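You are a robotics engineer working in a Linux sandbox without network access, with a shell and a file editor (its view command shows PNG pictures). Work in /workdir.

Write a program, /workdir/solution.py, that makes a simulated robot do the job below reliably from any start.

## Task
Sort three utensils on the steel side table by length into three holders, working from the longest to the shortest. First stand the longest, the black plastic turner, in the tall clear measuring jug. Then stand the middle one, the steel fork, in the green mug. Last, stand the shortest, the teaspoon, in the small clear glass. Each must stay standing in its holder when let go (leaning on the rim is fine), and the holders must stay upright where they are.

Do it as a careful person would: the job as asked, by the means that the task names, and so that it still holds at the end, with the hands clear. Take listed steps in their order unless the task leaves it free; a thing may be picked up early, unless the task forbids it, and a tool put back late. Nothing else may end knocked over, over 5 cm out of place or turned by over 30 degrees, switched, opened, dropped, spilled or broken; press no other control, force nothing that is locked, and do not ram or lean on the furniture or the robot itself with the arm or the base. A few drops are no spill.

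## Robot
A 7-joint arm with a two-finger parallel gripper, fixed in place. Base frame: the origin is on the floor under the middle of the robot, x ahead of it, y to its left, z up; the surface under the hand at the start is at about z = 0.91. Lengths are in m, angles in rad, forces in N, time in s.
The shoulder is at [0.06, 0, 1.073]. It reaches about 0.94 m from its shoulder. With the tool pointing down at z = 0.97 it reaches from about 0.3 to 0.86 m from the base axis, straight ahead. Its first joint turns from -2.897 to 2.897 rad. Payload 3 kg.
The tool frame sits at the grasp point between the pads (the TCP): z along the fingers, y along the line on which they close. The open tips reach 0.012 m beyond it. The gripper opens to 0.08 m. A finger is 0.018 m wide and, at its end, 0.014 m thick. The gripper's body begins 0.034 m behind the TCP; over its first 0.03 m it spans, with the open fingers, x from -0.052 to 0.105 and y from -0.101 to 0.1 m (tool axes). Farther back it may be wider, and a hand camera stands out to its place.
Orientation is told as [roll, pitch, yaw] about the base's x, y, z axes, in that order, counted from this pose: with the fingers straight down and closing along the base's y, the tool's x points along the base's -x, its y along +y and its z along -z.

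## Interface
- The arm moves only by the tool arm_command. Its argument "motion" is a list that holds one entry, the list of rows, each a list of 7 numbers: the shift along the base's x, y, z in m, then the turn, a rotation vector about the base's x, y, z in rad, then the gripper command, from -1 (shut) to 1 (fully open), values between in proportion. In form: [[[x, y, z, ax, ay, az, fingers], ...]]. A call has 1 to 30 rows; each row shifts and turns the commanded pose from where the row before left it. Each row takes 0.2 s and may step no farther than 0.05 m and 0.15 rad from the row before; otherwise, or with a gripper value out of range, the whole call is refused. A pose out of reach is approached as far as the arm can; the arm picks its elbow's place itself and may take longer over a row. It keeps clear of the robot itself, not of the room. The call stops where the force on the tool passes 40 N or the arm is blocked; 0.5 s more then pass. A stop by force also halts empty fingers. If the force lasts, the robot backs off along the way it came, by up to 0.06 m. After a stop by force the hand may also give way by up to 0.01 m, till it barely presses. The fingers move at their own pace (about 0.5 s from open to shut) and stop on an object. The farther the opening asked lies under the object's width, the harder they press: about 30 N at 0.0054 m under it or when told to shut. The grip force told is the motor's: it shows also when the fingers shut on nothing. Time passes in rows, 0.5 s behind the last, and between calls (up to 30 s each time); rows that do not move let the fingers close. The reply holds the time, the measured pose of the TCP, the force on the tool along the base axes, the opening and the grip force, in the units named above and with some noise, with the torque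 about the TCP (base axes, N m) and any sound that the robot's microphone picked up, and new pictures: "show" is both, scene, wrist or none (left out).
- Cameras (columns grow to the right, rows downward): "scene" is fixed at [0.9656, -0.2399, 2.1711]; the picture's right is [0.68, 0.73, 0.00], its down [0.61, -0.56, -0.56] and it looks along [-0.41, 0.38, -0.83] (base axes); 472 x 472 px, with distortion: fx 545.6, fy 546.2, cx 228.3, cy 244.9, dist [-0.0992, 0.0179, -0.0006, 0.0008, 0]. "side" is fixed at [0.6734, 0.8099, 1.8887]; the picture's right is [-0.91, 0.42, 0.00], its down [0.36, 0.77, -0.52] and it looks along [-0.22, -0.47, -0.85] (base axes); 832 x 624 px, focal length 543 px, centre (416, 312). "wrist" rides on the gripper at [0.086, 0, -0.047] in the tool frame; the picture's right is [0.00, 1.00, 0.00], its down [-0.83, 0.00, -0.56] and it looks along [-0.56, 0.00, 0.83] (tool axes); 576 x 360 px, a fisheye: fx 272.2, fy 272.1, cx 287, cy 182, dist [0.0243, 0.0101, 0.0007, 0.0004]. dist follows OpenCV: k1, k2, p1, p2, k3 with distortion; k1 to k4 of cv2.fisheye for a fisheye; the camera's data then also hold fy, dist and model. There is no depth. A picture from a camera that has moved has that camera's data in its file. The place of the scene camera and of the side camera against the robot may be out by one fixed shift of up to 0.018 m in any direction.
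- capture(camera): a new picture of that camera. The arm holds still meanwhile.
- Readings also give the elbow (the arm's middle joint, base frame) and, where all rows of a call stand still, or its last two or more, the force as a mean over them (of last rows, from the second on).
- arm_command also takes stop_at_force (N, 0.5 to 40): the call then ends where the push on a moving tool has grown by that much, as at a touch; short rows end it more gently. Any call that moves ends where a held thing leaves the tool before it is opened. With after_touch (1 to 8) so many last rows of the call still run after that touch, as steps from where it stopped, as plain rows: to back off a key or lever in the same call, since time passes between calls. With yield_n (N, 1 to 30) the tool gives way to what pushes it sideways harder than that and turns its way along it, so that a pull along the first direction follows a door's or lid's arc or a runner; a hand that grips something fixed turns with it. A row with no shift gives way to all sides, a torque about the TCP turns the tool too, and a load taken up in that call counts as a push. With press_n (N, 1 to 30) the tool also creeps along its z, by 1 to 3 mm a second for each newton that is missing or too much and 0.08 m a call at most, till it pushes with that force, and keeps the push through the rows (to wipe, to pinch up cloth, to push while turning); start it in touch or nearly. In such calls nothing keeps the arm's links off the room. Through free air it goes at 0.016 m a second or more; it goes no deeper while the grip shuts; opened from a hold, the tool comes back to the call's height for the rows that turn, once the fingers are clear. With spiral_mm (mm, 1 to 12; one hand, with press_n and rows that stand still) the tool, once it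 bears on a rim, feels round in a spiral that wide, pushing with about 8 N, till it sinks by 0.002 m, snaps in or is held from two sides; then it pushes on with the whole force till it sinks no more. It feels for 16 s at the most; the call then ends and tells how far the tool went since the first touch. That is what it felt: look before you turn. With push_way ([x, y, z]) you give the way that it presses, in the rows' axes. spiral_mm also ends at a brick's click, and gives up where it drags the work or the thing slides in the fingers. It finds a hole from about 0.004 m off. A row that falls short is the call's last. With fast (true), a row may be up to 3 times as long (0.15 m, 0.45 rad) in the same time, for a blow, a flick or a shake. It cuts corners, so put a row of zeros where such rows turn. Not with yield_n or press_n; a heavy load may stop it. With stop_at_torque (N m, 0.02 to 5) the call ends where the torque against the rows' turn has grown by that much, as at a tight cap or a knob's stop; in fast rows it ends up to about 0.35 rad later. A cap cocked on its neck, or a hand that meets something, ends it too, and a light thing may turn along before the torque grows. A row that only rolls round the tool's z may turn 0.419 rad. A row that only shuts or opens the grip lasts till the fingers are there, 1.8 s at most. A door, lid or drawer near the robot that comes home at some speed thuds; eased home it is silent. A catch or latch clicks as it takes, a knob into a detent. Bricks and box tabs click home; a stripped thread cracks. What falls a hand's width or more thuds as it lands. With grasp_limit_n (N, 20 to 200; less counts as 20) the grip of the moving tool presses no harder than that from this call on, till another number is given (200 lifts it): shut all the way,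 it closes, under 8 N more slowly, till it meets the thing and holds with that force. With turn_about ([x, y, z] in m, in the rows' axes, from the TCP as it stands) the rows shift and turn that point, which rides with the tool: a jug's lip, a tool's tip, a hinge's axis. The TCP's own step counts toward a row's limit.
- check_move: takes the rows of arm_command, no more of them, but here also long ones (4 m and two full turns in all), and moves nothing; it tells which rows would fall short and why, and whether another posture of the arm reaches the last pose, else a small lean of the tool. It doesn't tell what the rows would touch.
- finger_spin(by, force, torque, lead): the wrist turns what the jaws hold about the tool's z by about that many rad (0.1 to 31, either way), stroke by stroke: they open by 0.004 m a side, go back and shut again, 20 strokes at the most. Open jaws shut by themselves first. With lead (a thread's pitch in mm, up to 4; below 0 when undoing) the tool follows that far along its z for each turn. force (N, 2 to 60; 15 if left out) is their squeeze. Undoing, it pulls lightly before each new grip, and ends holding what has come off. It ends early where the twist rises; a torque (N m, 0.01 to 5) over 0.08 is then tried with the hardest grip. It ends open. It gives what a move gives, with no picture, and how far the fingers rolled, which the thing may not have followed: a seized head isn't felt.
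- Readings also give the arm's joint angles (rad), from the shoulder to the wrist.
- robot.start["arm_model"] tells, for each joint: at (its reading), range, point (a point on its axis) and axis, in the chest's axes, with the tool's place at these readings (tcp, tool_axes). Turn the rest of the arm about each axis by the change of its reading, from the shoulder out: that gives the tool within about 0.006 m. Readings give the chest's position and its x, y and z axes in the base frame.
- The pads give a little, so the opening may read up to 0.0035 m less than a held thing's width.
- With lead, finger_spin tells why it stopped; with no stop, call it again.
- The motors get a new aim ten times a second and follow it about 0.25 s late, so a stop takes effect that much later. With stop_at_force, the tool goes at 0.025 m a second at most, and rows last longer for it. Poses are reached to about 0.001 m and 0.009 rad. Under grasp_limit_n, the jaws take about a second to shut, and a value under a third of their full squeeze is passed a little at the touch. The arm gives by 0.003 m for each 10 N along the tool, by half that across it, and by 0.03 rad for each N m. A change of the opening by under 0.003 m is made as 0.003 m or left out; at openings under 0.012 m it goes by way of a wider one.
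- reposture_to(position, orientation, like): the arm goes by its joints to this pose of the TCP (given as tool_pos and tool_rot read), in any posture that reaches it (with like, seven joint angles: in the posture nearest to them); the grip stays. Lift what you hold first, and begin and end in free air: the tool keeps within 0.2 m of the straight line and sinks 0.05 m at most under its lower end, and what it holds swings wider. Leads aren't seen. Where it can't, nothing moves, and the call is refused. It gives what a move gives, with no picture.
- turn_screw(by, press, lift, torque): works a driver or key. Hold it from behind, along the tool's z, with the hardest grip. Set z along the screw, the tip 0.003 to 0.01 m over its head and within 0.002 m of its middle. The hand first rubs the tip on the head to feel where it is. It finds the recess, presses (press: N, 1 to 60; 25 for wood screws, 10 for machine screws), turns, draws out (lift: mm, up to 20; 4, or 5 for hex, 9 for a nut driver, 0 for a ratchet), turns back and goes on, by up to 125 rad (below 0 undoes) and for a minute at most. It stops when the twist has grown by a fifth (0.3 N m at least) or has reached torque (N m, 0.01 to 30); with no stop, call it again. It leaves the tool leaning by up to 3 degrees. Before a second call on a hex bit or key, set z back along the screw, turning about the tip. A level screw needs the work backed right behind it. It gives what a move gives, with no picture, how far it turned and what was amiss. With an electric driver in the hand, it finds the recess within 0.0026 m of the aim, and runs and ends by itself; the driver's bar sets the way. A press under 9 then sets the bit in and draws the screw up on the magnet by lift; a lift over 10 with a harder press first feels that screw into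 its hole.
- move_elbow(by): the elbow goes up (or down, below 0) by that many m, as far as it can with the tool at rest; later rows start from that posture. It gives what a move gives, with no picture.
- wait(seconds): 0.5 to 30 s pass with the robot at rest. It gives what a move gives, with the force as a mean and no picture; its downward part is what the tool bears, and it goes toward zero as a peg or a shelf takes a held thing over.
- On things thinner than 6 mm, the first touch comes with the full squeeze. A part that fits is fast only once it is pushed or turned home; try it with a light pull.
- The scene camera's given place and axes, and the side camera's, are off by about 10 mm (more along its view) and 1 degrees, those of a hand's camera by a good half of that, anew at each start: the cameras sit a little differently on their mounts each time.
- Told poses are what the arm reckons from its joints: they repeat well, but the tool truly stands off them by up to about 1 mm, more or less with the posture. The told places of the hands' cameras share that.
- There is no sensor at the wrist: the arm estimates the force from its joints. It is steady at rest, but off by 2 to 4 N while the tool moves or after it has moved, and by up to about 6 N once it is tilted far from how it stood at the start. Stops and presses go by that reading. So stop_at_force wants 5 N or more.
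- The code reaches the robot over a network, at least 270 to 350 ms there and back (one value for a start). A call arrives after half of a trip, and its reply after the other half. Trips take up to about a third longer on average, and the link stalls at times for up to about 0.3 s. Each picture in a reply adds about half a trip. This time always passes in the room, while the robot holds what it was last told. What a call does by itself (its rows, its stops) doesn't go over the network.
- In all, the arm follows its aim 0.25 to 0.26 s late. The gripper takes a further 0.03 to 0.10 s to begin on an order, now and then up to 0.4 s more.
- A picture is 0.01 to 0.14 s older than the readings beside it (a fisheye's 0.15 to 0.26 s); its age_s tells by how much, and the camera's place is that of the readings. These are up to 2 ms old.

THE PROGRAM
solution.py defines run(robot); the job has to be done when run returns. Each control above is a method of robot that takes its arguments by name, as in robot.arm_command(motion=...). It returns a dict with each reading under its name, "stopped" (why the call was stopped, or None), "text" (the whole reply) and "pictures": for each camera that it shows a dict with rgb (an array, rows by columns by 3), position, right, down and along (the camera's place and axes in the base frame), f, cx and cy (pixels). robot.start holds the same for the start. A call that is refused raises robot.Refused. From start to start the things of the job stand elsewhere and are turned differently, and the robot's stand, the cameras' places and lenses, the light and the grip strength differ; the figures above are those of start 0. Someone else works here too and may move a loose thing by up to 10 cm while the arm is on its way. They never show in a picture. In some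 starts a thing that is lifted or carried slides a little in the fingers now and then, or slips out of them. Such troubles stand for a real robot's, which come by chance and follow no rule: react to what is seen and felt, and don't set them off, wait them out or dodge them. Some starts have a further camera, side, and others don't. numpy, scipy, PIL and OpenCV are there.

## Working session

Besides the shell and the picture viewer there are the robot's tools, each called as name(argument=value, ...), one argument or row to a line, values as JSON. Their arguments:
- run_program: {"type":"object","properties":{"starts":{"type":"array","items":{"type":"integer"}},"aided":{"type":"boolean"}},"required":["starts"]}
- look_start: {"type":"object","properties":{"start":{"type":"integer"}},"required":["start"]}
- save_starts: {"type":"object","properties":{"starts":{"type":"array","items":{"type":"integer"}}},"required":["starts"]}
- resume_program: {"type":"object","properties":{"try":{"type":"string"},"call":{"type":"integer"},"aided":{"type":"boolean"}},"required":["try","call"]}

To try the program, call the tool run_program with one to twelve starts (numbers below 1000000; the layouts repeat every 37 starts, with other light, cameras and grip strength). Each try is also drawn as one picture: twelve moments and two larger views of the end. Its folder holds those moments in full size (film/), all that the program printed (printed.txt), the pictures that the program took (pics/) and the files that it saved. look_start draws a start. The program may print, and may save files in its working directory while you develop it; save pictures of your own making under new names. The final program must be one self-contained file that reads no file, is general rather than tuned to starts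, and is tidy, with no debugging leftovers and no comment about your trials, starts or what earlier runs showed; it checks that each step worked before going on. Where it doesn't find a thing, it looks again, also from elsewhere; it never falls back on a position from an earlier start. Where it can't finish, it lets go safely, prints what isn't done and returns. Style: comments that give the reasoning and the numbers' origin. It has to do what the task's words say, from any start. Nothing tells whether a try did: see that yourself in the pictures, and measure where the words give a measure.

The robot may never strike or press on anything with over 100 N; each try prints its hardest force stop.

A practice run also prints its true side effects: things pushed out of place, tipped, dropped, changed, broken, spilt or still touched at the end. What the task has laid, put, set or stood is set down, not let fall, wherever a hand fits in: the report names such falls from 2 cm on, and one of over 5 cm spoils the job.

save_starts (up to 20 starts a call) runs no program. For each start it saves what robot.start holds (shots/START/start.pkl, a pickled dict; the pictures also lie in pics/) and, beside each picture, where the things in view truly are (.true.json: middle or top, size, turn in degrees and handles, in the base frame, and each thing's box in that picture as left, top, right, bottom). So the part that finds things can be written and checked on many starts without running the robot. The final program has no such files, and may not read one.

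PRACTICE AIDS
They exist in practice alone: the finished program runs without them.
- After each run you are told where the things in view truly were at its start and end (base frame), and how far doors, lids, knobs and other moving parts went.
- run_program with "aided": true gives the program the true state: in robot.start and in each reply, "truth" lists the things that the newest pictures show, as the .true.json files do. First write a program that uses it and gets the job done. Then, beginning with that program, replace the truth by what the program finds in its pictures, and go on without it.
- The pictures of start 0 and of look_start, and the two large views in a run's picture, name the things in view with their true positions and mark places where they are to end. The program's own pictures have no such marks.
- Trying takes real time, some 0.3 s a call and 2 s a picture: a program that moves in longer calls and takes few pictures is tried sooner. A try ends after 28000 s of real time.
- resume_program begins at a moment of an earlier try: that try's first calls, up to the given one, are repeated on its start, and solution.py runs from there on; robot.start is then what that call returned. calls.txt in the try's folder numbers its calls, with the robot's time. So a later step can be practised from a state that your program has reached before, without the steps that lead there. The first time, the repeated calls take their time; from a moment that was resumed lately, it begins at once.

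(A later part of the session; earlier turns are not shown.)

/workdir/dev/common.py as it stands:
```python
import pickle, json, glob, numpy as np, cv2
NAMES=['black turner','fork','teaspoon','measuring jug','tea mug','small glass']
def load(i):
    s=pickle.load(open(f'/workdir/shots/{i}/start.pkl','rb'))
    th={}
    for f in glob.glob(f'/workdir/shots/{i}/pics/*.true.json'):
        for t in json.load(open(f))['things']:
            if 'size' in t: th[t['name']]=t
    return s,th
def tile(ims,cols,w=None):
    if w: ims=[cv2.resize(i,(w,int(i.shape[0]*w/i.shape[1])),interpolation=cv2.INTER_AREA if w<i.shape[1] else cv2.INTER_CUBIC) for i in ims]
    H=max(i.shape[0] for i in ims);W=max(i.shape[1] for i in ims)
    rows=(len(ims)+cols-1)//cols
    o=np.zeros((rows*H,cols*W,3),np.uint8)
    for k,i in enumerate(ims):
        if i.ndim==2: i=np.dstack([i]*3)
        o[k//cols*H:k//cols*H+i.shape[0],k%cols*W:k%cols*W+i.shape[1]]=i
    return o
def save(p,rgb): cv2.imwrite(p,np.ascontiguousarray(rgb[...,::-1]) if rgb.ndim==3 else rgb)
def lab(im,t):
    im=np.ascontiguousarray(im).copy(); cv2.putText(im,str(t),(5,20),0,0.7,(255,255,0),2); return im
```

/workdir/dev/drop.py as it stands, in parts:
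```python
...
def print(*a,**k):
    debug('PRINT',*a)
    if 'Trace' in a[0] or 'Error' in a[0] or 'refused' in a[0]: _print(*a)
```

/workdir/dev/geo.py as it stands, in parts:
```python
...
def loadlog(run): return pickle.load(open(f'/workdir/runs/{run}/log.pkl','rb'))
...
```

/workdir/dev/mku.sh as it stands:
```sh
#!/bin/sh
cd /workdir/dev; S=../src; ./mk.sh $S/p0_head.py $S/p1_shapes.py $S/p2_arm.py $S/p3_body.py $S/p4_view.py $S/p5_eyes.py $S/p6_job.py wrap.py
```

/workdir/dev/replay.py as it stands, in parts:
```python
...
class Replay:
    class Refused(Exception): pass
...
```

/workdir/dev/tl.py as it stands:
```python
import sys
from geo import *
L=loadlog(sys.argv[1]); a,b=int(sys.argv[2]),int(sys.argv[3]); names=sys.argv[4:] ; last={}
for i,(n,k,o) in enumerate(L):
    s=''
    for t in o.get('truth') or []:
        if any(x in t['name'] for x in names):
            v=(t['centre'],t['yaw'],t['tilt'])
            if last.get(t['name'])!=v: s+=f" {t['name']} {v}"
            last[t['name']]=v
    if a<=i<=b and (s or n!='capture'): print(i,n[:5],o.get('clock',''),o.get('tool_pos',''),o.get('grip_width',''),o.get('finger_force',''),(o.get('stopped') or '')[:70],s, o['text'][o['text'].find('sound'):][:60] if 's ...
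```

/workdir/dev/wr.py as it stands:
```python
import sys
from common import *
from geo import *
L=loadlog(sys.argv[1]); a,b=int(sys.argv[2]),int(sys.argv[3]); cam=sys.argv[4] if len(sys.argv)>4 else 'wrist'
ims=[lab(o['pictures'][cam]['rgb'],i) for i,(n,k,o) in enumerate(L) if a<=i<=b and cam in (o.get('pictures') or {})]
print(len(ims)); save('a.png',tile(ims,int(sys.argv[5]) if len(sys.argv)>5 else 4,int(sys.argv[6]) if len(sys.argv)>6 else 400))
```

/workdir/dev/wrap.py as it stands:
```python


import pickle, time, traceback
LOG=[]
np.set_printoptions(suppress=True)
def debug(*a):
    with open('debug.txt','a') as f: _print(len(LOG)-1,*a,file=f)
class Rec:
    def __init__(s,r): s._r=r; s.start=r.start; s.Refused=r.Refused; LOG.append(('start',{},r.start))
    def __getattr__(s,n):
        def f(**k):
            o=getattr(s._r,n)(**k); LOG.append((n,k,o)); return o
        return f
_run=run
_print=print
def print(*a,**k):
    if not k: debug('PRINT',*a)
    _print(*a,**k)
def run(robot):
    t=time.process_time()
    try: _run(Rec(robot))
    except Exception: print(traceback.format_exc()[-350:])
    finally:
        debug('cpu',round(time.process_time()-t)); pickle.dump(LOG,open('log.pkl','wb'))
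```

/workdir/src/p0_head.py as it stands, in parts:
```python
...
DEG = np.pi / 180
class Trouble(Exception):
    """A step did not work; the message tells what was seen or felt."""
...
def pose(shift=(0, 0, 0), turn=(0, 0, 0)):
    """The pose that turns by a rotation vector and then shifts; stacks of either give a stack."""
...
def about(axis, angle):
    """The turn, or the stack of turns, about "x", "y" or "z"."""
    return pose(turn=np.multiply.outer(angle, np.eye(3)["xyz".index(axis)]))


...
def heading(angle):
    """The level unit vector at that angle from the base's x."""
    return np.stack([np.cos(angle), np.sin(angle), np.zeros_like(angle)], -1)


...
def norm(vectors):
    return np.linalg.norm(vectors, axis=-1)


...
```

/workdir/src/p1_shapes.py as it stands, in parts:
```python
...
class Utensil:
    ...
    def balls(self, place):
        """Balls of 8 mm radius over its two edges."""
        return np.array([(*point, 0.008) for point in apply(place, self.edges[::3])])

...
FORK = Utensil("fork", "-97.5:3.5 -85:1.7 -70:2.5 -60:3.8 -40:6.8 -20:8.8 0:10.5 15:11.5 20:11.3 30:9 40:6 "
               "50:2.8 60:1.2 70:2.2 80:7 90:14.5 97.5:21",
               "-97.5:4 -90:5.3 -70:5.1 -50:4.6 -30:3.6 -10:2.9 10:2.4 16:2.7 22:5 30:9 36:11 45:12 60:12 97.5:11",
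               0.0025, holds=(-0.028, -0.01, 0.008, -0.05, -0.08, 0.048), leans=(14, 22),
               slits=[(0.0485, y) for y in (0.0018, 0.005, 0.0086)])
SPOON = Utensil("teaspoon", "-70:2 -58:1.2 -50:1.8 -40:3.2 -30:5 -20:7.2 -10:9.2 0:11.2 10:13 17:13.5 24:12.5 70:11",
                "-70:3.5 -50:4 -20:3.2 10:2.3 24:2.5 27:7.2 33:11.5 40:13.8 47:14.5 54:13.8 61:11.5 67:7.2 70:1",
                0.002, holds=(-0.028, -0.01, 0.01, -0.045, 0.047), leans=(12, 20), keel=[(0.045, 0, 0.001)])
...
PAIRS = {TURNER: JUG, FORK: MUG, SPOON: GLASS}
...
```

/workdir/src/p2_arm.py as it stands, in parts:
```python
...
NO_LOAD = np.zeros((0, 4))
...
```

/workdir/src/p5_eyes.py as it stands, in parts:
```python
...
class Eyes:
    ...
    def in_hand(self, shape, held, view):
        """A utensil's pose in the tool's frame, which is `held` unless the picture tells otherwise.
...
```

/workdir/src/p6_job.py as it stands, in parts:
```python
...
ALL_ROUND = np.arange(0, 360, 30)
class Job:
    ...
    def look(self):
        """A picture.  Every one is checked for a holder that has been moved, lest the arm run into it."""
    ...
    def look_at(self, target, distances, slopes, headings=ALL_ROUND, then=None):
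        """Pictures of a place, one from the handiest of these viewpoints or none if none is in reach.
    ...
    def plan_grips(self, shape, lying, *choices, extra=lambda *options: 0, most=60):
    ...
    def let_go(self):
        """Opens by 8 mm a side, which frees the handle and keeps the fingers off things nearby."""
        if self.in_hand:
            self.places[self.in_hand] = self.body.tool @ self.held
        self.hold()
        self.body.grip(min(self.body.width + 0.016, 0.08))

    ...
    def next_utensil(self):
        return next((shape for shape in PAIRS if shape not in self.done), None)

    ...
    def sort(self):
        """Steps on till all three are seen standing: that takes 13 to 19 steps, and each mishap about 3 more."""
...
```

View /workdir/dev/a.png

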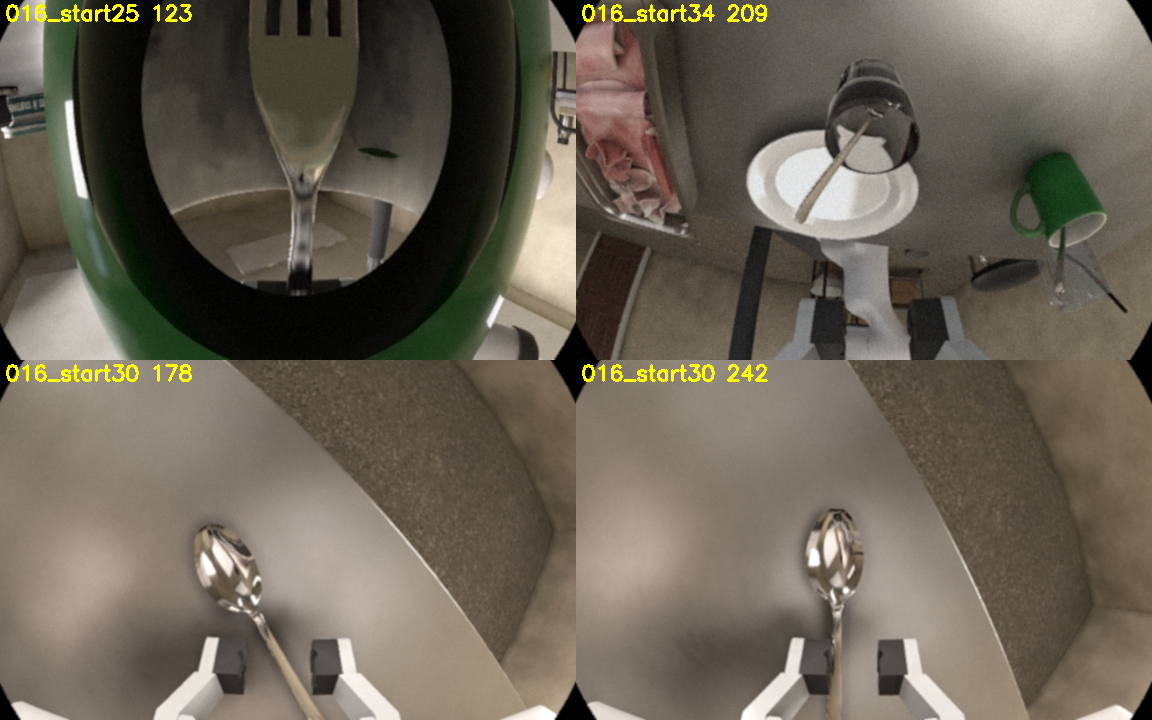

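```bash
cd /workdir/dev; export OMP_NUM_THREADS=1; cat > t26.py <<'E'
import sys,glob,numpy as np
from geo import loadlog
N={'black turner':'tu','fork':'fo','teaspoon':'sp','measuring jug':'JUG','tea mug':'MUG','small glass':'GL'}
for d in sorted(glob.glob('/workdir/runs/00[6-9]*')+glob.glob('/workdir/runs/01[0-36]*')):
    run=d.split('/')[-1]
    try: L=loadlog(run)
    except Exception: continue
    prev={}; lastgrip=-9; sh=np.array(L[0][2]['arm_model']['point'][0])[:2]; ev=[]
    for i,(n,k,o) in enumerate(L):
        tr={N[t['name']]:(np.array(t['centre']),t['yaw']) for t in o.get('truth') or [] if t['name'] in N}
        if o.get('finger_force',0)>10: 
            lastgrip=i; prev={u:v for u,v in prev.items() if u.isupper()}
        for u in tr:
            if u in prev and np.linalg.norm((tr[u][0]-prev[u][0])[:2])>.004 and abs(tr[u][0][2]-prev[u][0][2])<.003 and (tr[u][0][2]<.94 or u.isupper()) and i>lastgrip+6:
                if ev and ev[-1][0]==u and i-ev[-1][1]<4: ev[-1][3]=tr[u]
                else: ev.append([u,i,prev[u],tr[u]])
        prev.update(tr)
    for u,i,a,b in ev:
        if np.linalg.norm(a[0]-b[0])>.03: print(run,u,i,'d %.3f r %.3f -> %.3f  dyaw %d dir %d'%(np.linalg.norm(a[0]-b[0]),np.linalg.norm(a[0][:2]-sh),np.linalg.norm(b[0][:2]-sh),b[1]-a[1],np.degrees(np.arctan2(*(b[0]-a[0])[1::-1]))),a[0][:2],b[0][:2])
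E
timeout 560 python t26.py
```

```text
008_start2 sp 73 d 0.068 r 0.776 -> 0.786  dyaw 4 dir -50 [0.709 0.426] [0.752 0.373]
008_start3 fo 59 d 0.053 r 0.760 -> 0.758  dyaw 1 dir -68 [0.747 0.325] [0.766 0.276]
009_start18 sp 113 d 0.095 r 0.856 -> 0.771  dyaw 1 dir -141 [0.45  0.762] [0.376 0.703]
009_start7 sp 127 d 0.072 r 0.851 -> 0.809  dyaw 4 dir 168 [0.697 0.564] [0.626 0.578]
012_start16 MUG 43 d 0.059 r 0.429 -> 0.424  dyaw 1 dir -53 [0.365 0.301] [0.4   0.253]
012_start2 sp 132 d 0.071 r 0.776 -> 0.827  dyaw 1 dir -13 [0.709 0.426] [0.778 0.41 ]
012_start9 fo 112 d 0.069 r 0.812 -> 0.753  dyaw 0 dir 180 [0.757 0.416] [0.688 0.416]
013_start24 sp 125 d 0.076 r 0.709 -> 0.652  dyaw -349 dir -96 [0.564 0.499] [0.555 0.424]
013_start5 sp 153 d 0.084 r 0.809 -> 0.749  dyaw 1 dir 180 [0.662 0.541] [0.578 0.541]
016_start25 sp 171 d 0.091 r 0.773 -> 0.827  dyaw -2 dir 92 [0.682 0.459] [0.678 0.55 ]
016_start27 fo 101 d 0.048 r 0.827 -> 0.814  dyaw 14 dir 144 [0.728 0.488] [0.689 0.516]
016_start28 sp 143 d 0.079 r 0.704 -> 0.693  dyaw 0 dir 161 [0.404 0.614] [0.329 0.639]
016_start30 sp 163 d 0.068 r 0.855 -> 0.875  dyaw 1 dir -37 [0.734 0.526] [0.788 0.485]
016_start31 sp 124 d 0.077 r 0.722 -> 0.707  dyaw -7 dir -61 [0.588 0.492] [0.625 0.425]
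016_start32 sp 140 d 0.091 r 0.740 -> 0.706  dyaw -4 dir 174 [0.436 0.637] [0.345 0.646]
016_start33 sp 159 d 0.093 r 0.642 -> 0.735  dyaw 5 dir 37 [0.599 0.349] [0.673 0.406]
016_start34 fo 100 d 0.081 r 0.797 -> 0.851  dyaw -5 dir -20 [0.745 0.408] [0.821 0.38 ]
```

```bash
cd /workdir/dev; export OMP_NUM_THREADS=1; cat > t27.py <<'E'
import sys,pickle,numpy as np
from geo import loadlog
src=''.join(open(f'/workdir/src/{n}.py').read() for n in 'p0_head p1_shapes p2_arm p3_body p4_view p5_eyes p6_job'.split())
debug=lambda *a:0
exec(src)
L=loadlog('016_start31')
class R: start=L[0][2]
J=Job(R); J.overview=[1]; sh=J.body.arm.shoulder; print(sh)
for shape in (SPOON,FORK):
  for rel in (0,45,90,135,180):
    out=[]
    for rolls,skews,tilts in (((0,-7,7,-14,14,-20,20),(0,-25,25),(0,-12,12,-24,24,-35,35)),((0,),(0,-25,25,-45,45,-60,60),(-24,24,-35,35)),((0,-10,10),(0,-25,25,-45,45,-60,60),(-24,24,-35,35,-42,42,-48,48))):
        lo,hi=.8,1.02
        for _ in range(6):
            r=(lo+hi)/2; p=pose(sh*[1,1,0]+r*heading(np.array(.5)))@about('z',.5+rel*DEG)@shape.rests[0]
            f=J.plan_grips(shape,p,shape.holds,tilts,rolls,skews,(0,1),(0,),most=40)
            if f: lo=r
            else: hi=r
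        out.append(round(lo,3))
    print(shape.name,rel,out,flush=True)
E
timeout 560 python t27.py
```

```text
[6.0200e-02 1.0000e-04 1.0731e+00]
teaspoon 0 [0.934, 0.934, 0.955]
teaspoon 45 [0.92, 0.927, 0.955]
teaspoon 90 [0.893, 0.896, 0.92]
teaspoon 135 [0.944, 0.941, 0.958]
teaspoon 180 [0.958, 0.955, 0.972]
fork 0 [0.958, 0.958, 0.975]
fork 45 [0.934, 0.941, 0.962]
fork 90 [0.893, 0.896, 0.92]
fork 135 [0.934, 0.941, 0.958]
fork 180 [0.955, 0.955, 0.975]
```

```bash
cd /workdir/runs/016_start30; grep -vE " route |gone\?" debug.txt | awk '$1>=450 && $1<=520' | cut -c1-150; cd ../../dev; python tl.py 016_start30 395 470 teaspoon | grep -E "teaspoon" | cut -c1-170; python wr.py 016_start30 455 490 wrist 3 400
```

```text
451 no view [0.8  0.51 0.91] [0.32, 0.4] (-90, -60, 60, 90)
451 search teaspoon [0.818 0.503 0.91 ] [  0.47 196.36] [1.21, 0.34, 0.65, 0.68]
453 search teaspoon [0.82  0.509 0.91 ] [  0.47 449.62] [1.47, 0.43, 0.64, -0.09]
453 follow teaspoon 0.48 0.46 256 1.2
453 pick teaspoon 1133 13.55 [[0.435, -0.422, -0.796], [-0.01, -0.0, 0.022]]
461 follow teaspoon 0.47 0.49 433 1.8
463 follow teaspoon 0.45 0.42 564 0.5
464 down None [-0.4  0.7 -0.3]
465 shut 0.0
465 PRINT Trouble: the fingers shut beside the teaspoon.
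467 no view [0.82 0.51 0.91] [0.32, 0.4] (-30, -15, 0, 15, 30)
467 no view [0.82 0.51 0.91] [0.32, 0.4] (-90, -60, 60, 90)
483 search teaspoon [0.837 0.505 0.91 ] [  0.4  310.66] [1.04, 0.15, 0.51, 0.31]
483 no view [0.84 0.5  0.91] [0.25, 0.3] [  0  60 120 180 240 300]
483 search teaspoon [0.837 0.505 0.91 ] [  0.4  310.56] [1.04, 0.15, 0.49, 0.53]
483 follow teaspoon 0.0 -0.0 0 0.0
483 search teaspoon [0.837 0.505 0.91 ] [  0.4  310.66] [1.04, 0.15, 0.51, 0.31]
483 no view [0.84 0.5  0.91] [0.25, 0.3] [ 30  90 150 210 270 330]
483 search teaspoon [0.837 0.505 0.91 ] [  0.4  310.56] [1.04, 0.15, 0.49, 0.53]
483 follow teaspoon 0.0 -0.0 0 0.0
494 search teaspoon [0.837 0.504 0.91 ] [  0.41 606.28] [1.27, 0.13, 0.93, 0.4]
494 no view [0.84 0.5  0.91] [0.25, 0.3] [  0  60 120 180 240 300]
494 search teaspoon [0.837 0.505 0.91 ] [  0.41 606.38] [1.27, 0.13, 0.73, 0.56]
494 follow teaspoon 0.37 0.29 121 3.5
494 search teaspoon [0.837 0.504 0.91 ] [  0.41 606.28] [1.27, 0.13, 0.93, 0.4]
494 no view [0.84 0.5  0.91] [0.25, 0.3] [ 30  90 150 210 270 330]
494 search teaspoon [0.837 0.505 0.91 ] [  0.41 606.38] [1.27, 0.13, 0.73, 0.56]
494 follow teaspoon 0.37 0.29 121 3.5
494 search teaspoon [0.837 0.504 0.91 ] [  0.41 606.28] [1.27, 0.13, 0.93, 0.4]
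494 no view [0.84 0.5  0.91] [0.25, 0.3] [  0  60 120 180 240 300]
494 search teaspoon [0.837 0.505 0.91 ] [  0.41 606.38] [1.27, 0.13, 0.73, 0.56]
494 follow teaspoon 0.37 0.29 121 3.5
494 PRINT Trouble: the teaspoon is nowhere to be seen.
495 no view [0.82 0.51 0.91] [0.32, 0.4] (-30, -15, 0, 15, 30)
495 no view [0.82 0.51 0.91] [0.32, 0.4] (-90, -60, 60, 90)
506 search teaspoon [0.838 0.506 0.91 ] [  0.41 314.5 ] [1.08, 0.14, 0.55, 0.25, 0.11]
506 no view [0.84 0.51 0.91] [0.25, 0.3] [  0  60 120 180 240 300]
506 search teaspoon [0.838 0.506 0.91 ] [  0.41 314.47] [1.09, 0.14, 0.47, 0.54]
506 follow teaspoon 0.0 -0.0 0 0.0
506 search teaspoon [0.838 0.506 0.91 ] [  0.41 314.5 ] [1.08, 0.14, 0.55, 0.25, 0.11]
506 no view [0.84 0.51 0.91] [0.25, 0.3] [ 30  90 150 210 270 330]
506 search teaspoon [0.838 0.506 0.91 ] [  0.41 314.47] [1.09, 0.14, 0.47, 0.54]
506 follow teaspoon 0.0 -0.0 0 0.0
517 search teaspoon [0.837 0.502 0.91 ] [  0.4  642.98] [1.26, 0.21, 0.91, 0.26]
517 no view [0.84 0.5  0.91] [0.25, 0.3] [  0  60 120 180 240 300]
517 search teaspoon [0.837 0.502 0.91 ] [  0.4  642.97] [1.26, 0.22, 0.68, 0.57]
517 follow teaspoon 0.37 0.29 121 2.0
517 search teaspoon [0.837 0.502 0.91 ] [  0.4  642.98] [1.26, 0.21, 0.91, 0.26]
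517 no view [0.84 0.5  0.91] [0.25, 0.3] [ 30  90 150 210 270 330]
517 search teaspoon [0.837 0.502 0.91 ] [  0.4  642.97] [1.26, 0.22, 0.68, 0.57]
517 follow teaspoon 0.37 0.29 121 2.0
517 search teaspoon [0.837 0.502 0.91 ] [  0.4  642.98] [1.26, 0.21, 0.91, 0.26]
517 no view [0.84 0.5  0.91] [0.25, 0.3] [  0  60 120 180 240 300]
517 search teaspoon [0.837 0.502 0.91 ] [  0.4  642.97] [1.26, 0.22, 0.68, 0.57]
517 follow teaspoon 0.37 0.29 121 2.0
517 PRINT Trouble: the teaspoon is nowhere to be seen.
518 no view [0.82 0.51 0.91] [0.32, 0.4] (-30, -15, 0, 15, 30)
518 no view [0.82 0.51 0.91] [0.32, 0.4] (-90, -60, 60, 90)
395 arm_c 760.6 [0.7977, 0.5116, 0.932] 0.0174 0.1   teaspoon ([0.798, 0.505, 0.917], 104.0, 18) 
412 arm_c 788.0 [0.798, 0.5119, 0.9361] 0.0 30.7   teaspoon ([0.804, 0.506, 0.917], 98.0, 18) 
413 arm_c 789.5 [0.7975, 0.5119, 0.9335] 0.016 0.0   teaspoon ([0.805, 0.506, 0.917], 97.0, 18) 
427 arm_c 812.2 [0.8049, 0.5197, 0.9346] 0.027 0.0   teaspoon ([0.807, 0.507, 0.917], 93.0, 3) 
428 arm_c 813.7 [0.8052, 0.5196, 0.9356] 0.0013 42.1   teaspoon ([0.803, 0.508, 0.92], 81.0, 72) 
429 arm_c 815.1 [0.8049, 0.5195, 0.9339] 0.0173 0.0   teaspoon ([0.801, 0.51, 0.917], 83.0, 18) 
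445 arm_c 842.0 [0.8013, 0.4953, 0.9322] 0.0 30.6   teaspoon ([0.811, 0.51, 0.917], 82.0, 0) 
446 arm_c 843.5 [0.8014, 0.4952, 0.931] 0.016 0.0   teaspoon ([0.818, 0.509, 0.917], 88.0, 0) 
465 arm_c 875.1 [0.8181, 0.4984, 0.9312] 0.0 33.5   teaspoon ([0.837, 0.509, 0.917], 89.0, 18) 
8
```

View /workdir/dev/a.png

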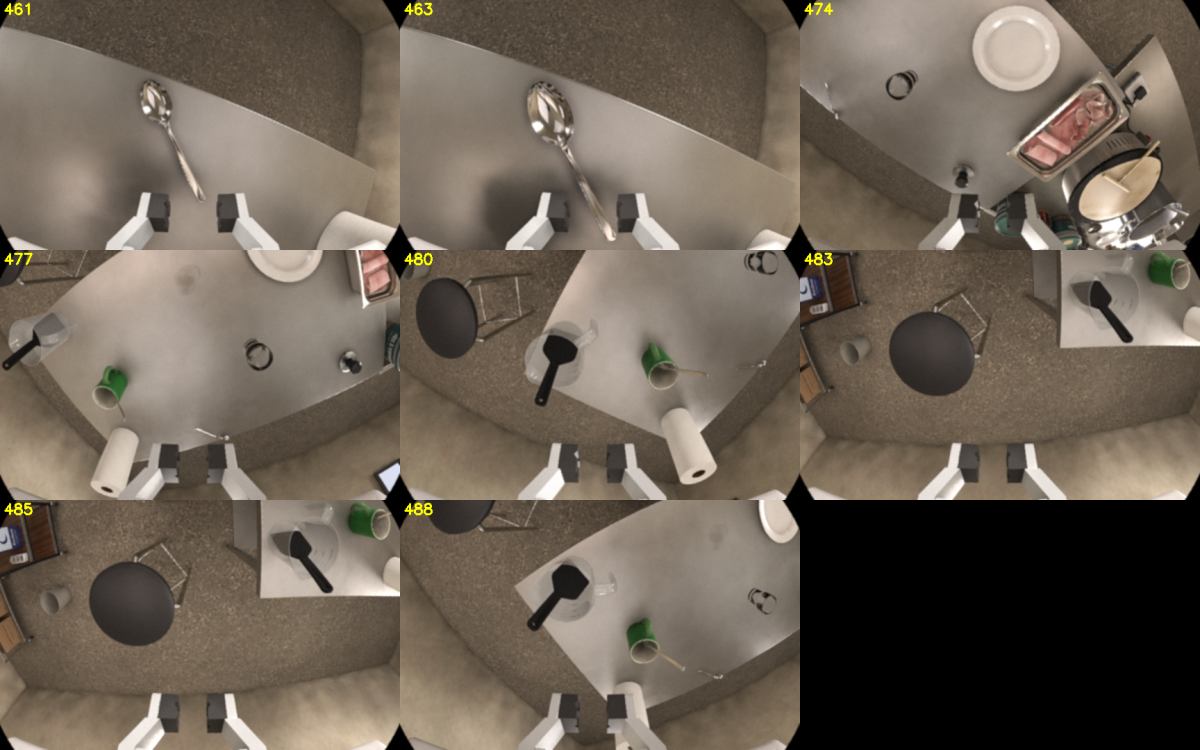

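```bash
cd /workdir; cat > dev/ed.py <<'E'
def sub(f,a,b):
    f='/workdir/src/'+f+'.py'; s=open(f).read(); assert s.count(a)==1,(f,a,s.count(a)); open(f,'w').write(s.replace(a,b))
E
cd dev; python - <<'E'
from ed import sub
sub('p6_job','''        if self.body.width < shape.thickness + 0.001:
            self.let_go()
            raise Trouble(f"the fingers rolled the {shape.name} onto its side")
''','')
sub('p6_job','''        self.body.load = shape.balls(held) if shape else NO_LOAD
''','''        self.body.load = shape.balls(held) if shape else NO_LOAD

    def on_edge(self):
        """Whether the held utensil has rolled, so that the fingers have it by its faces."""
        return self.body.width < self.in_hand.thickness + 0.001
''')
sub('p6_job','''        spot = down @ self.held
        self.let_go()
''','''        if self.on_edge():
            self.lost.add(shape)  # it may tip over to either side
        spot = down @ self.held
        self.let_go()
''')
sub('p6_job','''elif shape is self.next_utensil() and (plan''','''elif shape is self.next_utensil() and not self.on_edge() and (plan''')
sub('p3_body','''        # The thinnest handle is 4.6 mm wide, and the pads may hide 3.5 mm of that.
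        return self.opening == 0 and self.width > 0.001''','''        # Empty fingers close to 0, and the thinnest handle is 1.3 mm thick even on its edge.
        return self.opening == 0 and self.width > 0.0006''')
sub('p6_job','''    def look(self):
        """A picture.  Every one is checked for a holder that has been moved, lest the arm run into it."""''','''    def look(self, holders=PAIRS.values()):
        """A picture.  Every one is checked for a holder that has been moved, lest the arm run into it."""''')
sub('p6_job','''        for holder in PAIRS.values():
            if self.overview and holder not in self.lost''','''        for holder in holders:
            if self.overview and holder not in self.lost''')
sub('p6_job','''self.look()  # which makes sure that the holder is still there''','''self.look([holder])  # from so close, it hides the others''')
sub('p5_eyes','''        return length > 150 and share < 0.25''','''        # The less of it is in view, the likelier it is that something merely hides that part.
        return length > 150 and share < np.interp(length, (150, 400), (0.12, 0.22))''')
sub('p6_job','''            views += self.look_at(place[:3, 3], [0.25, 0.3], [50, 65, 80], ALL_ROUND[attempt % 2::2])
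''','''            views += (self.look_at(place[:3, 3], [0.25, 0.3], [50, 65, 80], ALL_ROUND[attempt % 2::2])
                      or self.look_at(place[:3, 3], [0.25, 0.3], [30, 40]))  # for the far end of the reach
''')
E
cat > skew.py <<'E'


OPTS=[(-.028,35,0,45),(-.01,42,0,-60),(-.028,35,10,60),(.01,35,20,25),(-.045,42,0,-45),(-.01,42,-10,-45),(-.028,24,-20,-25),(-.01,35,0,60)]
K=[0]; _init=Job.__init__
def init(self,robot):
    _init(self,robot); self.first=[SPOON,FORK][int(__import__('os').getcwd().split('start')[-1])%2]
def plan_pick(self,shape):
    while K[0]<len(OPTS):
        a,t,r,s=OPTS[K[0]]; K[0]+=1
        f=self.plan_grips(shape,self.places[shape],(a,),(t,-t),(r,),(s,),(0,1),(0,))
        debug('OPT',(a,t,r,s),bool(f))
        if f: return f[0]
    raise self.body.robot.Refused('enough')
Job.__init__=init; Job.next_utensil=lambda self:self.first; Job.plan_pick=plan_pick; Job.plan_stand=lambda *a:None
def print(*a,**k):
    debug('PRINT',*a)
    if 'Trace' in a[0] or 'Error' in a[0] or 'refused' in a[0]: _print(*a)
E
S=../src; ./mk.sh $S/p0_head.py $S/p1_shapes.py $S/p2_arm.py $S/p3_body.py $S/p4_view.py $S/p5_eyes.py $S/p6_job.py wrap.py skew.py
```

```text
(no output)
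```

run_program(
  starts=[28,30,25,33],
  aided=true,
)

```text
start 28: the program ran to its end; ended at 247 s after 137 calls; force stops 0; side effects: none; picture: runs/017_start28/film.png
truly, at the start (base frame, m): black turner middle [0.222, 0.394, 0.932], turned -85.0 degrees; measuring jug middle [0.598, 0.03, 0.982], turned 159.0 degrees; fork middle [0.73, 0.326, 0.921], turned 156.0 degrees; tea mug middle [0.602, 0.45, 0.957], turned -16.0 degrees; teaspoon middle [0.404, 0.614, 0.917], turned -12.0 degrees; small glass middle [0.428, 0.415, 0.95], turned 87.0 degrees
truly, at the end (base frame, m): black turner middle [0.222, 0.394, 0.932], turned -85.0 degrees; measuring jug middle [0.598, 0.03, 0.982], turned 159.0 degrees; fork middle [0.73, 0.326, 0.921], turned 156.0 degrees; tea mug middle [0.602, 0.45, 0.957], turned -16.0 degrees; teaspoon middle [0.422, 0.562, 0.917], turned 4.0 degrees; small glass middle [0.428, 0.415, 0.95], turned 87.0 degrees; white dish middle [0.207, 0.443, 0.921], turned 135.0 degrees; greasing pad middle [0.403, 0.827, 0.942], turned 135.0 degrees; ham slice middle [0.149, 0.741, 0.956], its own corners [[0.185, 0.726, 0.956], [0.119, 0.773, 0.954], [0.102, 0.749, 0.958], [0.161, 0.701, 0.953]], 30% lying open; ham slice middle [0.142, 0.726, 0.95], its own corners [[0.199, 0.722, 0.95], [0.136, 0.783, 0.95], [0.082, 0.749, 0.95], [0.152, 0.668, 0.95]], 100% lying open; cured ham slice middle [0.087, 0.603, 0.953], its own corners [[0.105, 0.643, 0.953], [0.046, 0.586, 0.951], [0.068, 0.559, 0.957], [0.13, 0.618, 0.955]], 64% lying open; ham slice middle [0.114, 0.694, 0.958], its own corners [[0.155, 0.672, 0.952], [0.082, 0.729, 0.95], [0.078, 0.724, 0.953], [0.163, 0.668, 0.955]], 28% lying open
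The robot refused a call: enough

start 30: the program ran to its end; ended at 435 s after 209 calls; force stops 0; side effects: none; picture: runs/017_start30/film.png
truly, at the start (base frame, m): black turner middle [0.222, 0.394, 0.932], turned -85.0 degrees; measuring jug middle [0.612, -0.059, 0.982], turned 110.0 degrees; fork middle [0.759, 0.342, 0.921], turned 114.0 degrees; tea mug middle [0.717, 0.146, 0.957], turned -170.0 degrees; teaspoon middle [0.734, 0.526, 0.917], turned 115.0 degrees; small glass middle [0.497, 0.487, 0.95], turned -122.0 degrees
truly, at the end (base frame, m): black turner middle [0.222, 0.394, 0.932], turned -85.0 degrees; measuring jug middle [0.612, -0.059, 0.982], turned 110.0 degrees; fork middle [0.759, 0.342, 0.921], turned 114.0 degrees; tea mug middle [0.717, 0.146, 0.957], turned -170.0 degrees; teaspoon middle [0.583, 0.374, 0.917], turned 118.0 degrees; small glass middle [0.497, 0.487, 0.95], turned -122.0 degrees
The robot refused a call: enough

start 25: the program ran to its end; ended at 219 s after 108 calls; force stops 0; side effects: none; picture: runs/017_start25/film.png
truly, at the start (base frame, m): black turner middle [0.186, 0.358, 0.932], turned -85.0 degrees; measuring jug middle [0.866, 0.134, 0.982], turned 3.0 degrees; fork middle [0.518, 0.548, 0.921], turned -116.0 degrees; tea mug middle [0.481, 0.266, 0.957], turned -149.0 degrees; teaspoon middle [0.682, 0.459, 0.917], turned -117.0 degrees; small glass middle [0.39, 0.415, 0.95], turned 146.0 degrees
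truly, at the end (base frame, m): black turner middle [0.186, 0.358, 0.932], turned -85.0 degrees; measuring jug middle [0.866, 0.134, 0.982], turned 3.0 degrees; fork middle [0.529, 0.55, 0.921], turned -20.0 degrees; tea mug middle [0.481, 0.266, 0.957], turned -149.0 degrees; teaspoon middle [0.682, 0.459, 0.917], turned -117.0 degrees; small glass middle [0.39, 0.415, 0.95], turned 146.0 degrees; greasing pad middle [0.368, 0.792, 0.942], turned 135.0 degrees; white dish middle [0.172, 0.407, 0.921], turned 135.0 degrees
The robot refused a call: enough

start 33: the program ran to its end; ended at 290 s after 133 calls; force stops 0; side effects: none; picture: runs/017_start33/film.png
truly, at the start (base frame, m): black turner middle [0.151, 0.323, 0.932], turned -85.0 degrees; measuring jug middle [0.791, 0.031, 0.982], turned 101.0 degrees; fork middle [0.745, 0.323, 0.921], turned 63.0 degrees; tea mug middle [0.491, -0.038, 0.957], turned 38.0 degrees; teaspoon middle [0.599, 0.349, 0.917], turned -78.0 degrees; small glass middle [0.624, 0.499, 0.95], turned -33.0 degrees; white dish middle [0.136, 0.372, 0.921], turned 135.0 degrees
truly, at the end (base frame, m): black turner middle [0.151, 0.323, 0.932], turned -85.0 degrees; measuring jug middle [0.791, 0.031, 0.982], turned 101.0 degrees; fork middle [0.586, 0.189, 0.921], turned 130.0 degrees; tea mug middle [0.491, -0.038, 0.957], turned 38.0 degrees; teaspoon middle [0.599, 0.349, 0.917], turned -78.0 degrees; small glass middle [0.624, 0.499, 0.95], turned -33.0 degrees; kitchen roll middle [0.962, 0.098, 1.025], turned 135.0 degrees
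The robot refused a call: enough
```

```bash
cd /workdir/runs; for s in 28 30 25 33; do echo == $s; grep -E "OPT|shut|PRINT|laid|down|follow" 017_start$s/debug.txt | awk '$1>42' | cut -c1-70 | sed 's/follow [a-z]* /f /; s/PRINT Trouble: the//' | tr '\n' '|' | sed 's/|\([0-9]* OPT\)/\n\1/g'; echo; done
```

```text
== 28
43 f 0.49 0.58 249 1.7
43 OPT (-0.028, 35, 0, 45) True|48 f 0.53 0.56 430 0.7|50 f 0.56 0.45 560 0.3|51 down None [-0.2  0.1 -0.2]|52 shut 0.0018|53  utensil slipped out of the fingers.|63 f 0.39 0.59 269 1.3
63 OPT (-0.01, 42, 0, -60) True|67 f 0.5 0.6 424 2.4|69 f 0.22 0.14 576 9.0|69  teaspoon is not where it was.|78 f 0.45 0.65 272 3.5
78 OPT (-0.028, 35, 10, 60) False
78 OPT (0.01, 35, 20, 25) False
78 OPT (-0.045, 42, 0, -45) False
78 OPT (-0.01, 42, -10, -45) True|84 f 0.61 0.45 249 2.2|86 f 0.67 0.46 360 2.1|87 down None [-0.2 -0.6  0. ]|88 shut 0.0|88  fingers shut beside the teaspoon.|97 f 0.52 0.61 257 0.3
97 OPT (-0.028, 24, -20, -25) True|101 f 0.57 0.42 277 2.9|103 f 0.56 0.36 280 2.6|104 down None [-0.4 -0.1  0.4]|105 shut 0.0|105  fingers shut beside the teaspoon.|114 f 0.52 0.62 250 0.6
114 OPT (-0.01, 35, 0, 60) True|121 f 0.57 0.52 391 1.4|123 f 0.58 0.45 505 1.0|124 down None [ 0.1  0.1 -0.6]|125 shut 0.0044|126  utensil slipped out of the fingers.|136 f 0.48 0.61 275 0.4|136 PRINT The robot refused a call: enough|137 PRINT Not done: the turner was not seen standing in the measuring |137 PRINT Not done: the fork was not seen standing in the green mug.|137 PRINT Not done: the teaspoon was not seen standing in the small gl|
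== 30
48 f 0.81 0.81 451 1.5|52 f 0.55 0.58 794 5.3|58 f 0.49 0.49 266 3.0
58 OPT (-0.028, 35, 0, 45) True|63 f 0.6 0.45 279 2.3|65 f 0.55 0.4 339 5.8|66 down None [-0.6  0.1  0.2]|67 shut 0.0016|73 laid None [0.1 0.3 0.1]|82 f 0.55 0.59 265 0.3
82 OPT (-0.01, 42, 0, -60) True|88 f 0.34 0.54 442 6.3|90 f 0.12 0.12 425 12.1|90  teaspoon is not where it was.|115 f 0.54 0.64 272 0.8
115 OPT (-0.028, 35, 10, 60) False
115 OPT (0.01, 35, 20, 25) True|118 f 0.42 0.47 334 1.8|120 f 0.51 0.4 438 0.5|121 down None [ 0.1 -0.1  0.3]|122 shut 0.0014|126 laid stopped in row 7: the force on the tool changed by as much as|135 f 0.5 0.61 272 1.0
135 OPT (-0.045, 42, 0, -45) False
135 OPT (-0.01, 42, -10, -45) True|140 f 0.42 0.53 418 3.2|142 f 0.41 0.39 543 6.6|143 down None [ 0.2 -0.4  0.2]|144 shut 0.0|144  fingers shut beside the teaspoon.|154 f 0.35 0.32 256 8.1|156 f 0.41 0.32 270 1.1|174 f 0.39 0.53 273 1.6
174 OPT (-0.028, 24, -20, -25) False
174 OPT (-0.01, 35, 0, 60) True|178 f 0.53 0.48 403 1.5|180 f 0.48 0.39 518 4.6|181 down None [-0.1 -0.  -0.6]|182 shut 0.0021|186 laid None [ 0.4 -0.1  0.4]|208 f 0.44 0.56 264 9.2|208 PRINT The robot refused a call: enough|209 PRINT Not done: the turner was not seen standing in the measuring |209 PRINT Not done: the fork was not seen standing in the green mug.|209 PRINT Not done: the teaspoon was not seen standing in the small gl|
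== 25
44 f 0.62 0.48 484 3.3|46 f 0.57 0.38 456 3.5|47 down None [ 0.2 -0.2  0.9]|48 shut 0.0079|52 laid None [0.1 0.4 0.1]
54 OPT (-0.01, 42, 0, -60) False
54 OPT (-0.028, 35, 10, 60) False
54 OPT (0.01, 35, 20, 25) True|57 f 0.57 0.43 353 10.5|59 f 0.64 0.38 464 2.4|60 down None [-0.   0.   1.4]|61 shut 0.0|61  fingers shut beside the fork.|70 f 0.35 0.4 637 1.9
70 OPT (-0.045, 42, 0, -45) True|76 f 0.45 0.4 1046 1.1|78 f 0.49 0.37 1352 2.7|79 down None [0.4 0.1 0.4]|80 shut 0.0086|84 laid None [0.3 0.6 0.4]
86 OPT (-0.01, 42, -10, -45) True|92 f 0.55 0.41 384 14.3
92 OPT (-0.028, 24, -20, -25) False
92 OPT (-0.01, 35, 0, 60) True|97 f 0.56 0.45 445 1.8|99 f 0.62 0.43 556 1.7|100 down None [ 0.2 -0.1  0.8]|101 shut 0.0074|105 laid None [ 0.8 -0.6 -0. ]|107 PRINT The robot refused a call: enough|108 PRINT Not done: the turner was not seen standing in the measuring |108 PRINT Not done: the fork was not seen standing in the green mug.|108 PRINT Not done: the teaspoon was not seen standing in the small gl|
== 33
47 f 0.73 0.73 476 0.5|51 f 0.4 0.6 844 2.8|53 f 0.41 0.58 345 2.1
53 OPT (-0.028, 35, 0, 45) True|58 f 0.54 0.45 351 1.7|60 f 0.63 0.44 470 1.9|61 down None [ 0.4 -0.2  0.2]|62 shut 0.0|62  fingers shut beside the fork.|72 f 0.52 0.62 570 0.6
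72 OPT (-0.01, 42, 0, -60) False
72 OPT (-0.028, 35, 10, 60) False
72 OPT (0.01, 35, 20, 25) False
72 OPT (-0.045, 42, 0, -45) True|79 f 0.52 0.62 1023 4.7|81 f 0.58 0.46 1290 0.7|82 down None [-0.4 -0.2  0.2]|83 shut 0.0|83  fingers shut beside the fork.|94 f 0.43 0.38 696 6.2
94 OPT (-0.01, 42, -10, -45) True|102 f 0.48 0.54 1043 2.2|104 f 0.5 0.41 1375 0.7|105 down None [-0.2  0.6 -0.2]|106 shut 0.0|106  fingers shut beside the fork.|116 f 0.5 0.58 582 0.4
116 OPT (-0.028, 24, -20, -25) False
116 OPT (-0.01, 35, 0, 60) True|120 f 0.52 0.46 427 4.2|122 f 0.53 0.43 537 2.2|123 down None [ 0.2  0.8 -0.5]|124 shut 0.0067|130 laid None [-0.3  0.2  0.8]|132 PRINT The robot refused a call: enough|133 PRINT Not done: the turner was not seen standing in the measuring |133 PRINT Not done: the fork was not seen standing in the green mug.|133 PRINT Not done: the teaspoon was not seen standing in the small gl|
```

```bash
cd /workdir/dev; python - <<'E'
from ed import sub
sub('p6_job','''        tilts = (0, -12, 12, -24, 24, -35, 35)
        best = direct
        # Any grip will do to fetch it; the search widens till there is an easy one.
        for rolls, skews, rises, most in (((0, -7, 7), (0,), (0,), 60),
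                                          ((0, -7, 7, -14, 14, -20, 20), (0, -25, 25), (0,), 300),
                                          ((0, -10, 10), (0,), (0.003, 0.006, 0.009), 120)):
            fetches = self.plan_grips(shape, lying, shape.holds, tilts, rolls, skews, (0, 1), rises, most=most,
                                      extra=lambda along, tilt, *_: 3 + 0.005 * np.abs(tilt) + 10 * np.abs(along - shape.holds[0]))
            best = min(fetches[:1] + [best] * bool(best), key=lambda option: option[0].cost, default=None)
            if best and best[0].cost < 5.5:
                break
        if not best:
            raise Trouble(f"no grip reaches the {shape.name}")
        return best
''','''
        def detour(along, tilt, *_):
            # Laying it aside counts as much as a grip with hardly any room.
            return 3 + 0.005 * np.abs(tilt) + 10 * np.abs(along - shape.holds[0])

        options = [direct] if direct else []
        for *angles, rises, most, enough in FETCHES:
            options += self.plan_grips(shape, lying, shape.holds, *map(either_way, angles), (0, 1), rises,
                                       extra=detour, most=most)[:1]
            options.sort(key=lambda option: option[0].cost)
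            if options and options[0][0].cost < enough:
                return options[0]
        raise Trouble(f"no grip reaches the {shape.name}")
''')
sub('p6_job','''

def tilt_cost(tilt):''','''
# Any grip will do to fetch a utensil, so the search widens till there is a good enough one:
# tilts, rolls, skews, rises, how many grips are tried, and the cost that is good enough.
FETCHES = (((0, 12, 24, 35), (0, 7), (0,), (0,), 60, 5.5),                         # in the open
           ((0, 12, 24, 35), (0, 7, 14, 20), (0, 25), (0,), 300, 5.5),             # beside a thing, or far out
           ((0, 12, 24, 35), (0, 10), (0,), (0.003, 0.006, 0.009), 120, np.inf),   # on top of a thing
           ((35, 42), (0, 10), (0, 25, 45, 60), (0,), 120, np.inf))                # at the very end of the reach


def either_way(angles):
    return np.union1d(angles, np.negative(angles))


def tilt_cost(tilt):''')
sub('p6_job','''DIRECT_TILTS = np.array([35, 27, 18, 9, 0])  # beyond 35 degrees the hand's side box meets the table''','''DIRECT_TILTS = np.array([35, 27, 18, 9, 0])  # at 35 degrees the hand's body is still 13 mm over the table''')
sub('p3_body','''        if self.stopped or norm(goal[:3, 3] - self.tool[:3, 3]) > 0.005:
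            raise Trouble(f"the arm fell short: {self.stopped}")''','''        if self.stopped or norm(goal[:3, 3] - self.tool[:3, 3]) > 0.005:
            raise Trouble(self.stopped or "the arm fell short of its goal")''')
E
./mku.sh; timeout 500 python t24.py 2>&1 | tail -12 | head -7
```

```text
[-1.06  -1.039  0.267  2.67   0.225  1.483  0.339]
route 0.0 0.0 0.07 -0.04
Traceback (most recent call last):
  File "/workdir/dev/t24.py", line 25, in <module>
    J.look_at(np.array([.275,-.202,.923]),[0.25, 0.3], [50, 65, 80])
    ~~~~~~~~~^^^^^^^^^^^^^^^^^^^^^^^^^^^^^^^^^^^^^^^^^^^^^^^^^^^^^^^
  File "<string>", line 1220, in look_at
```

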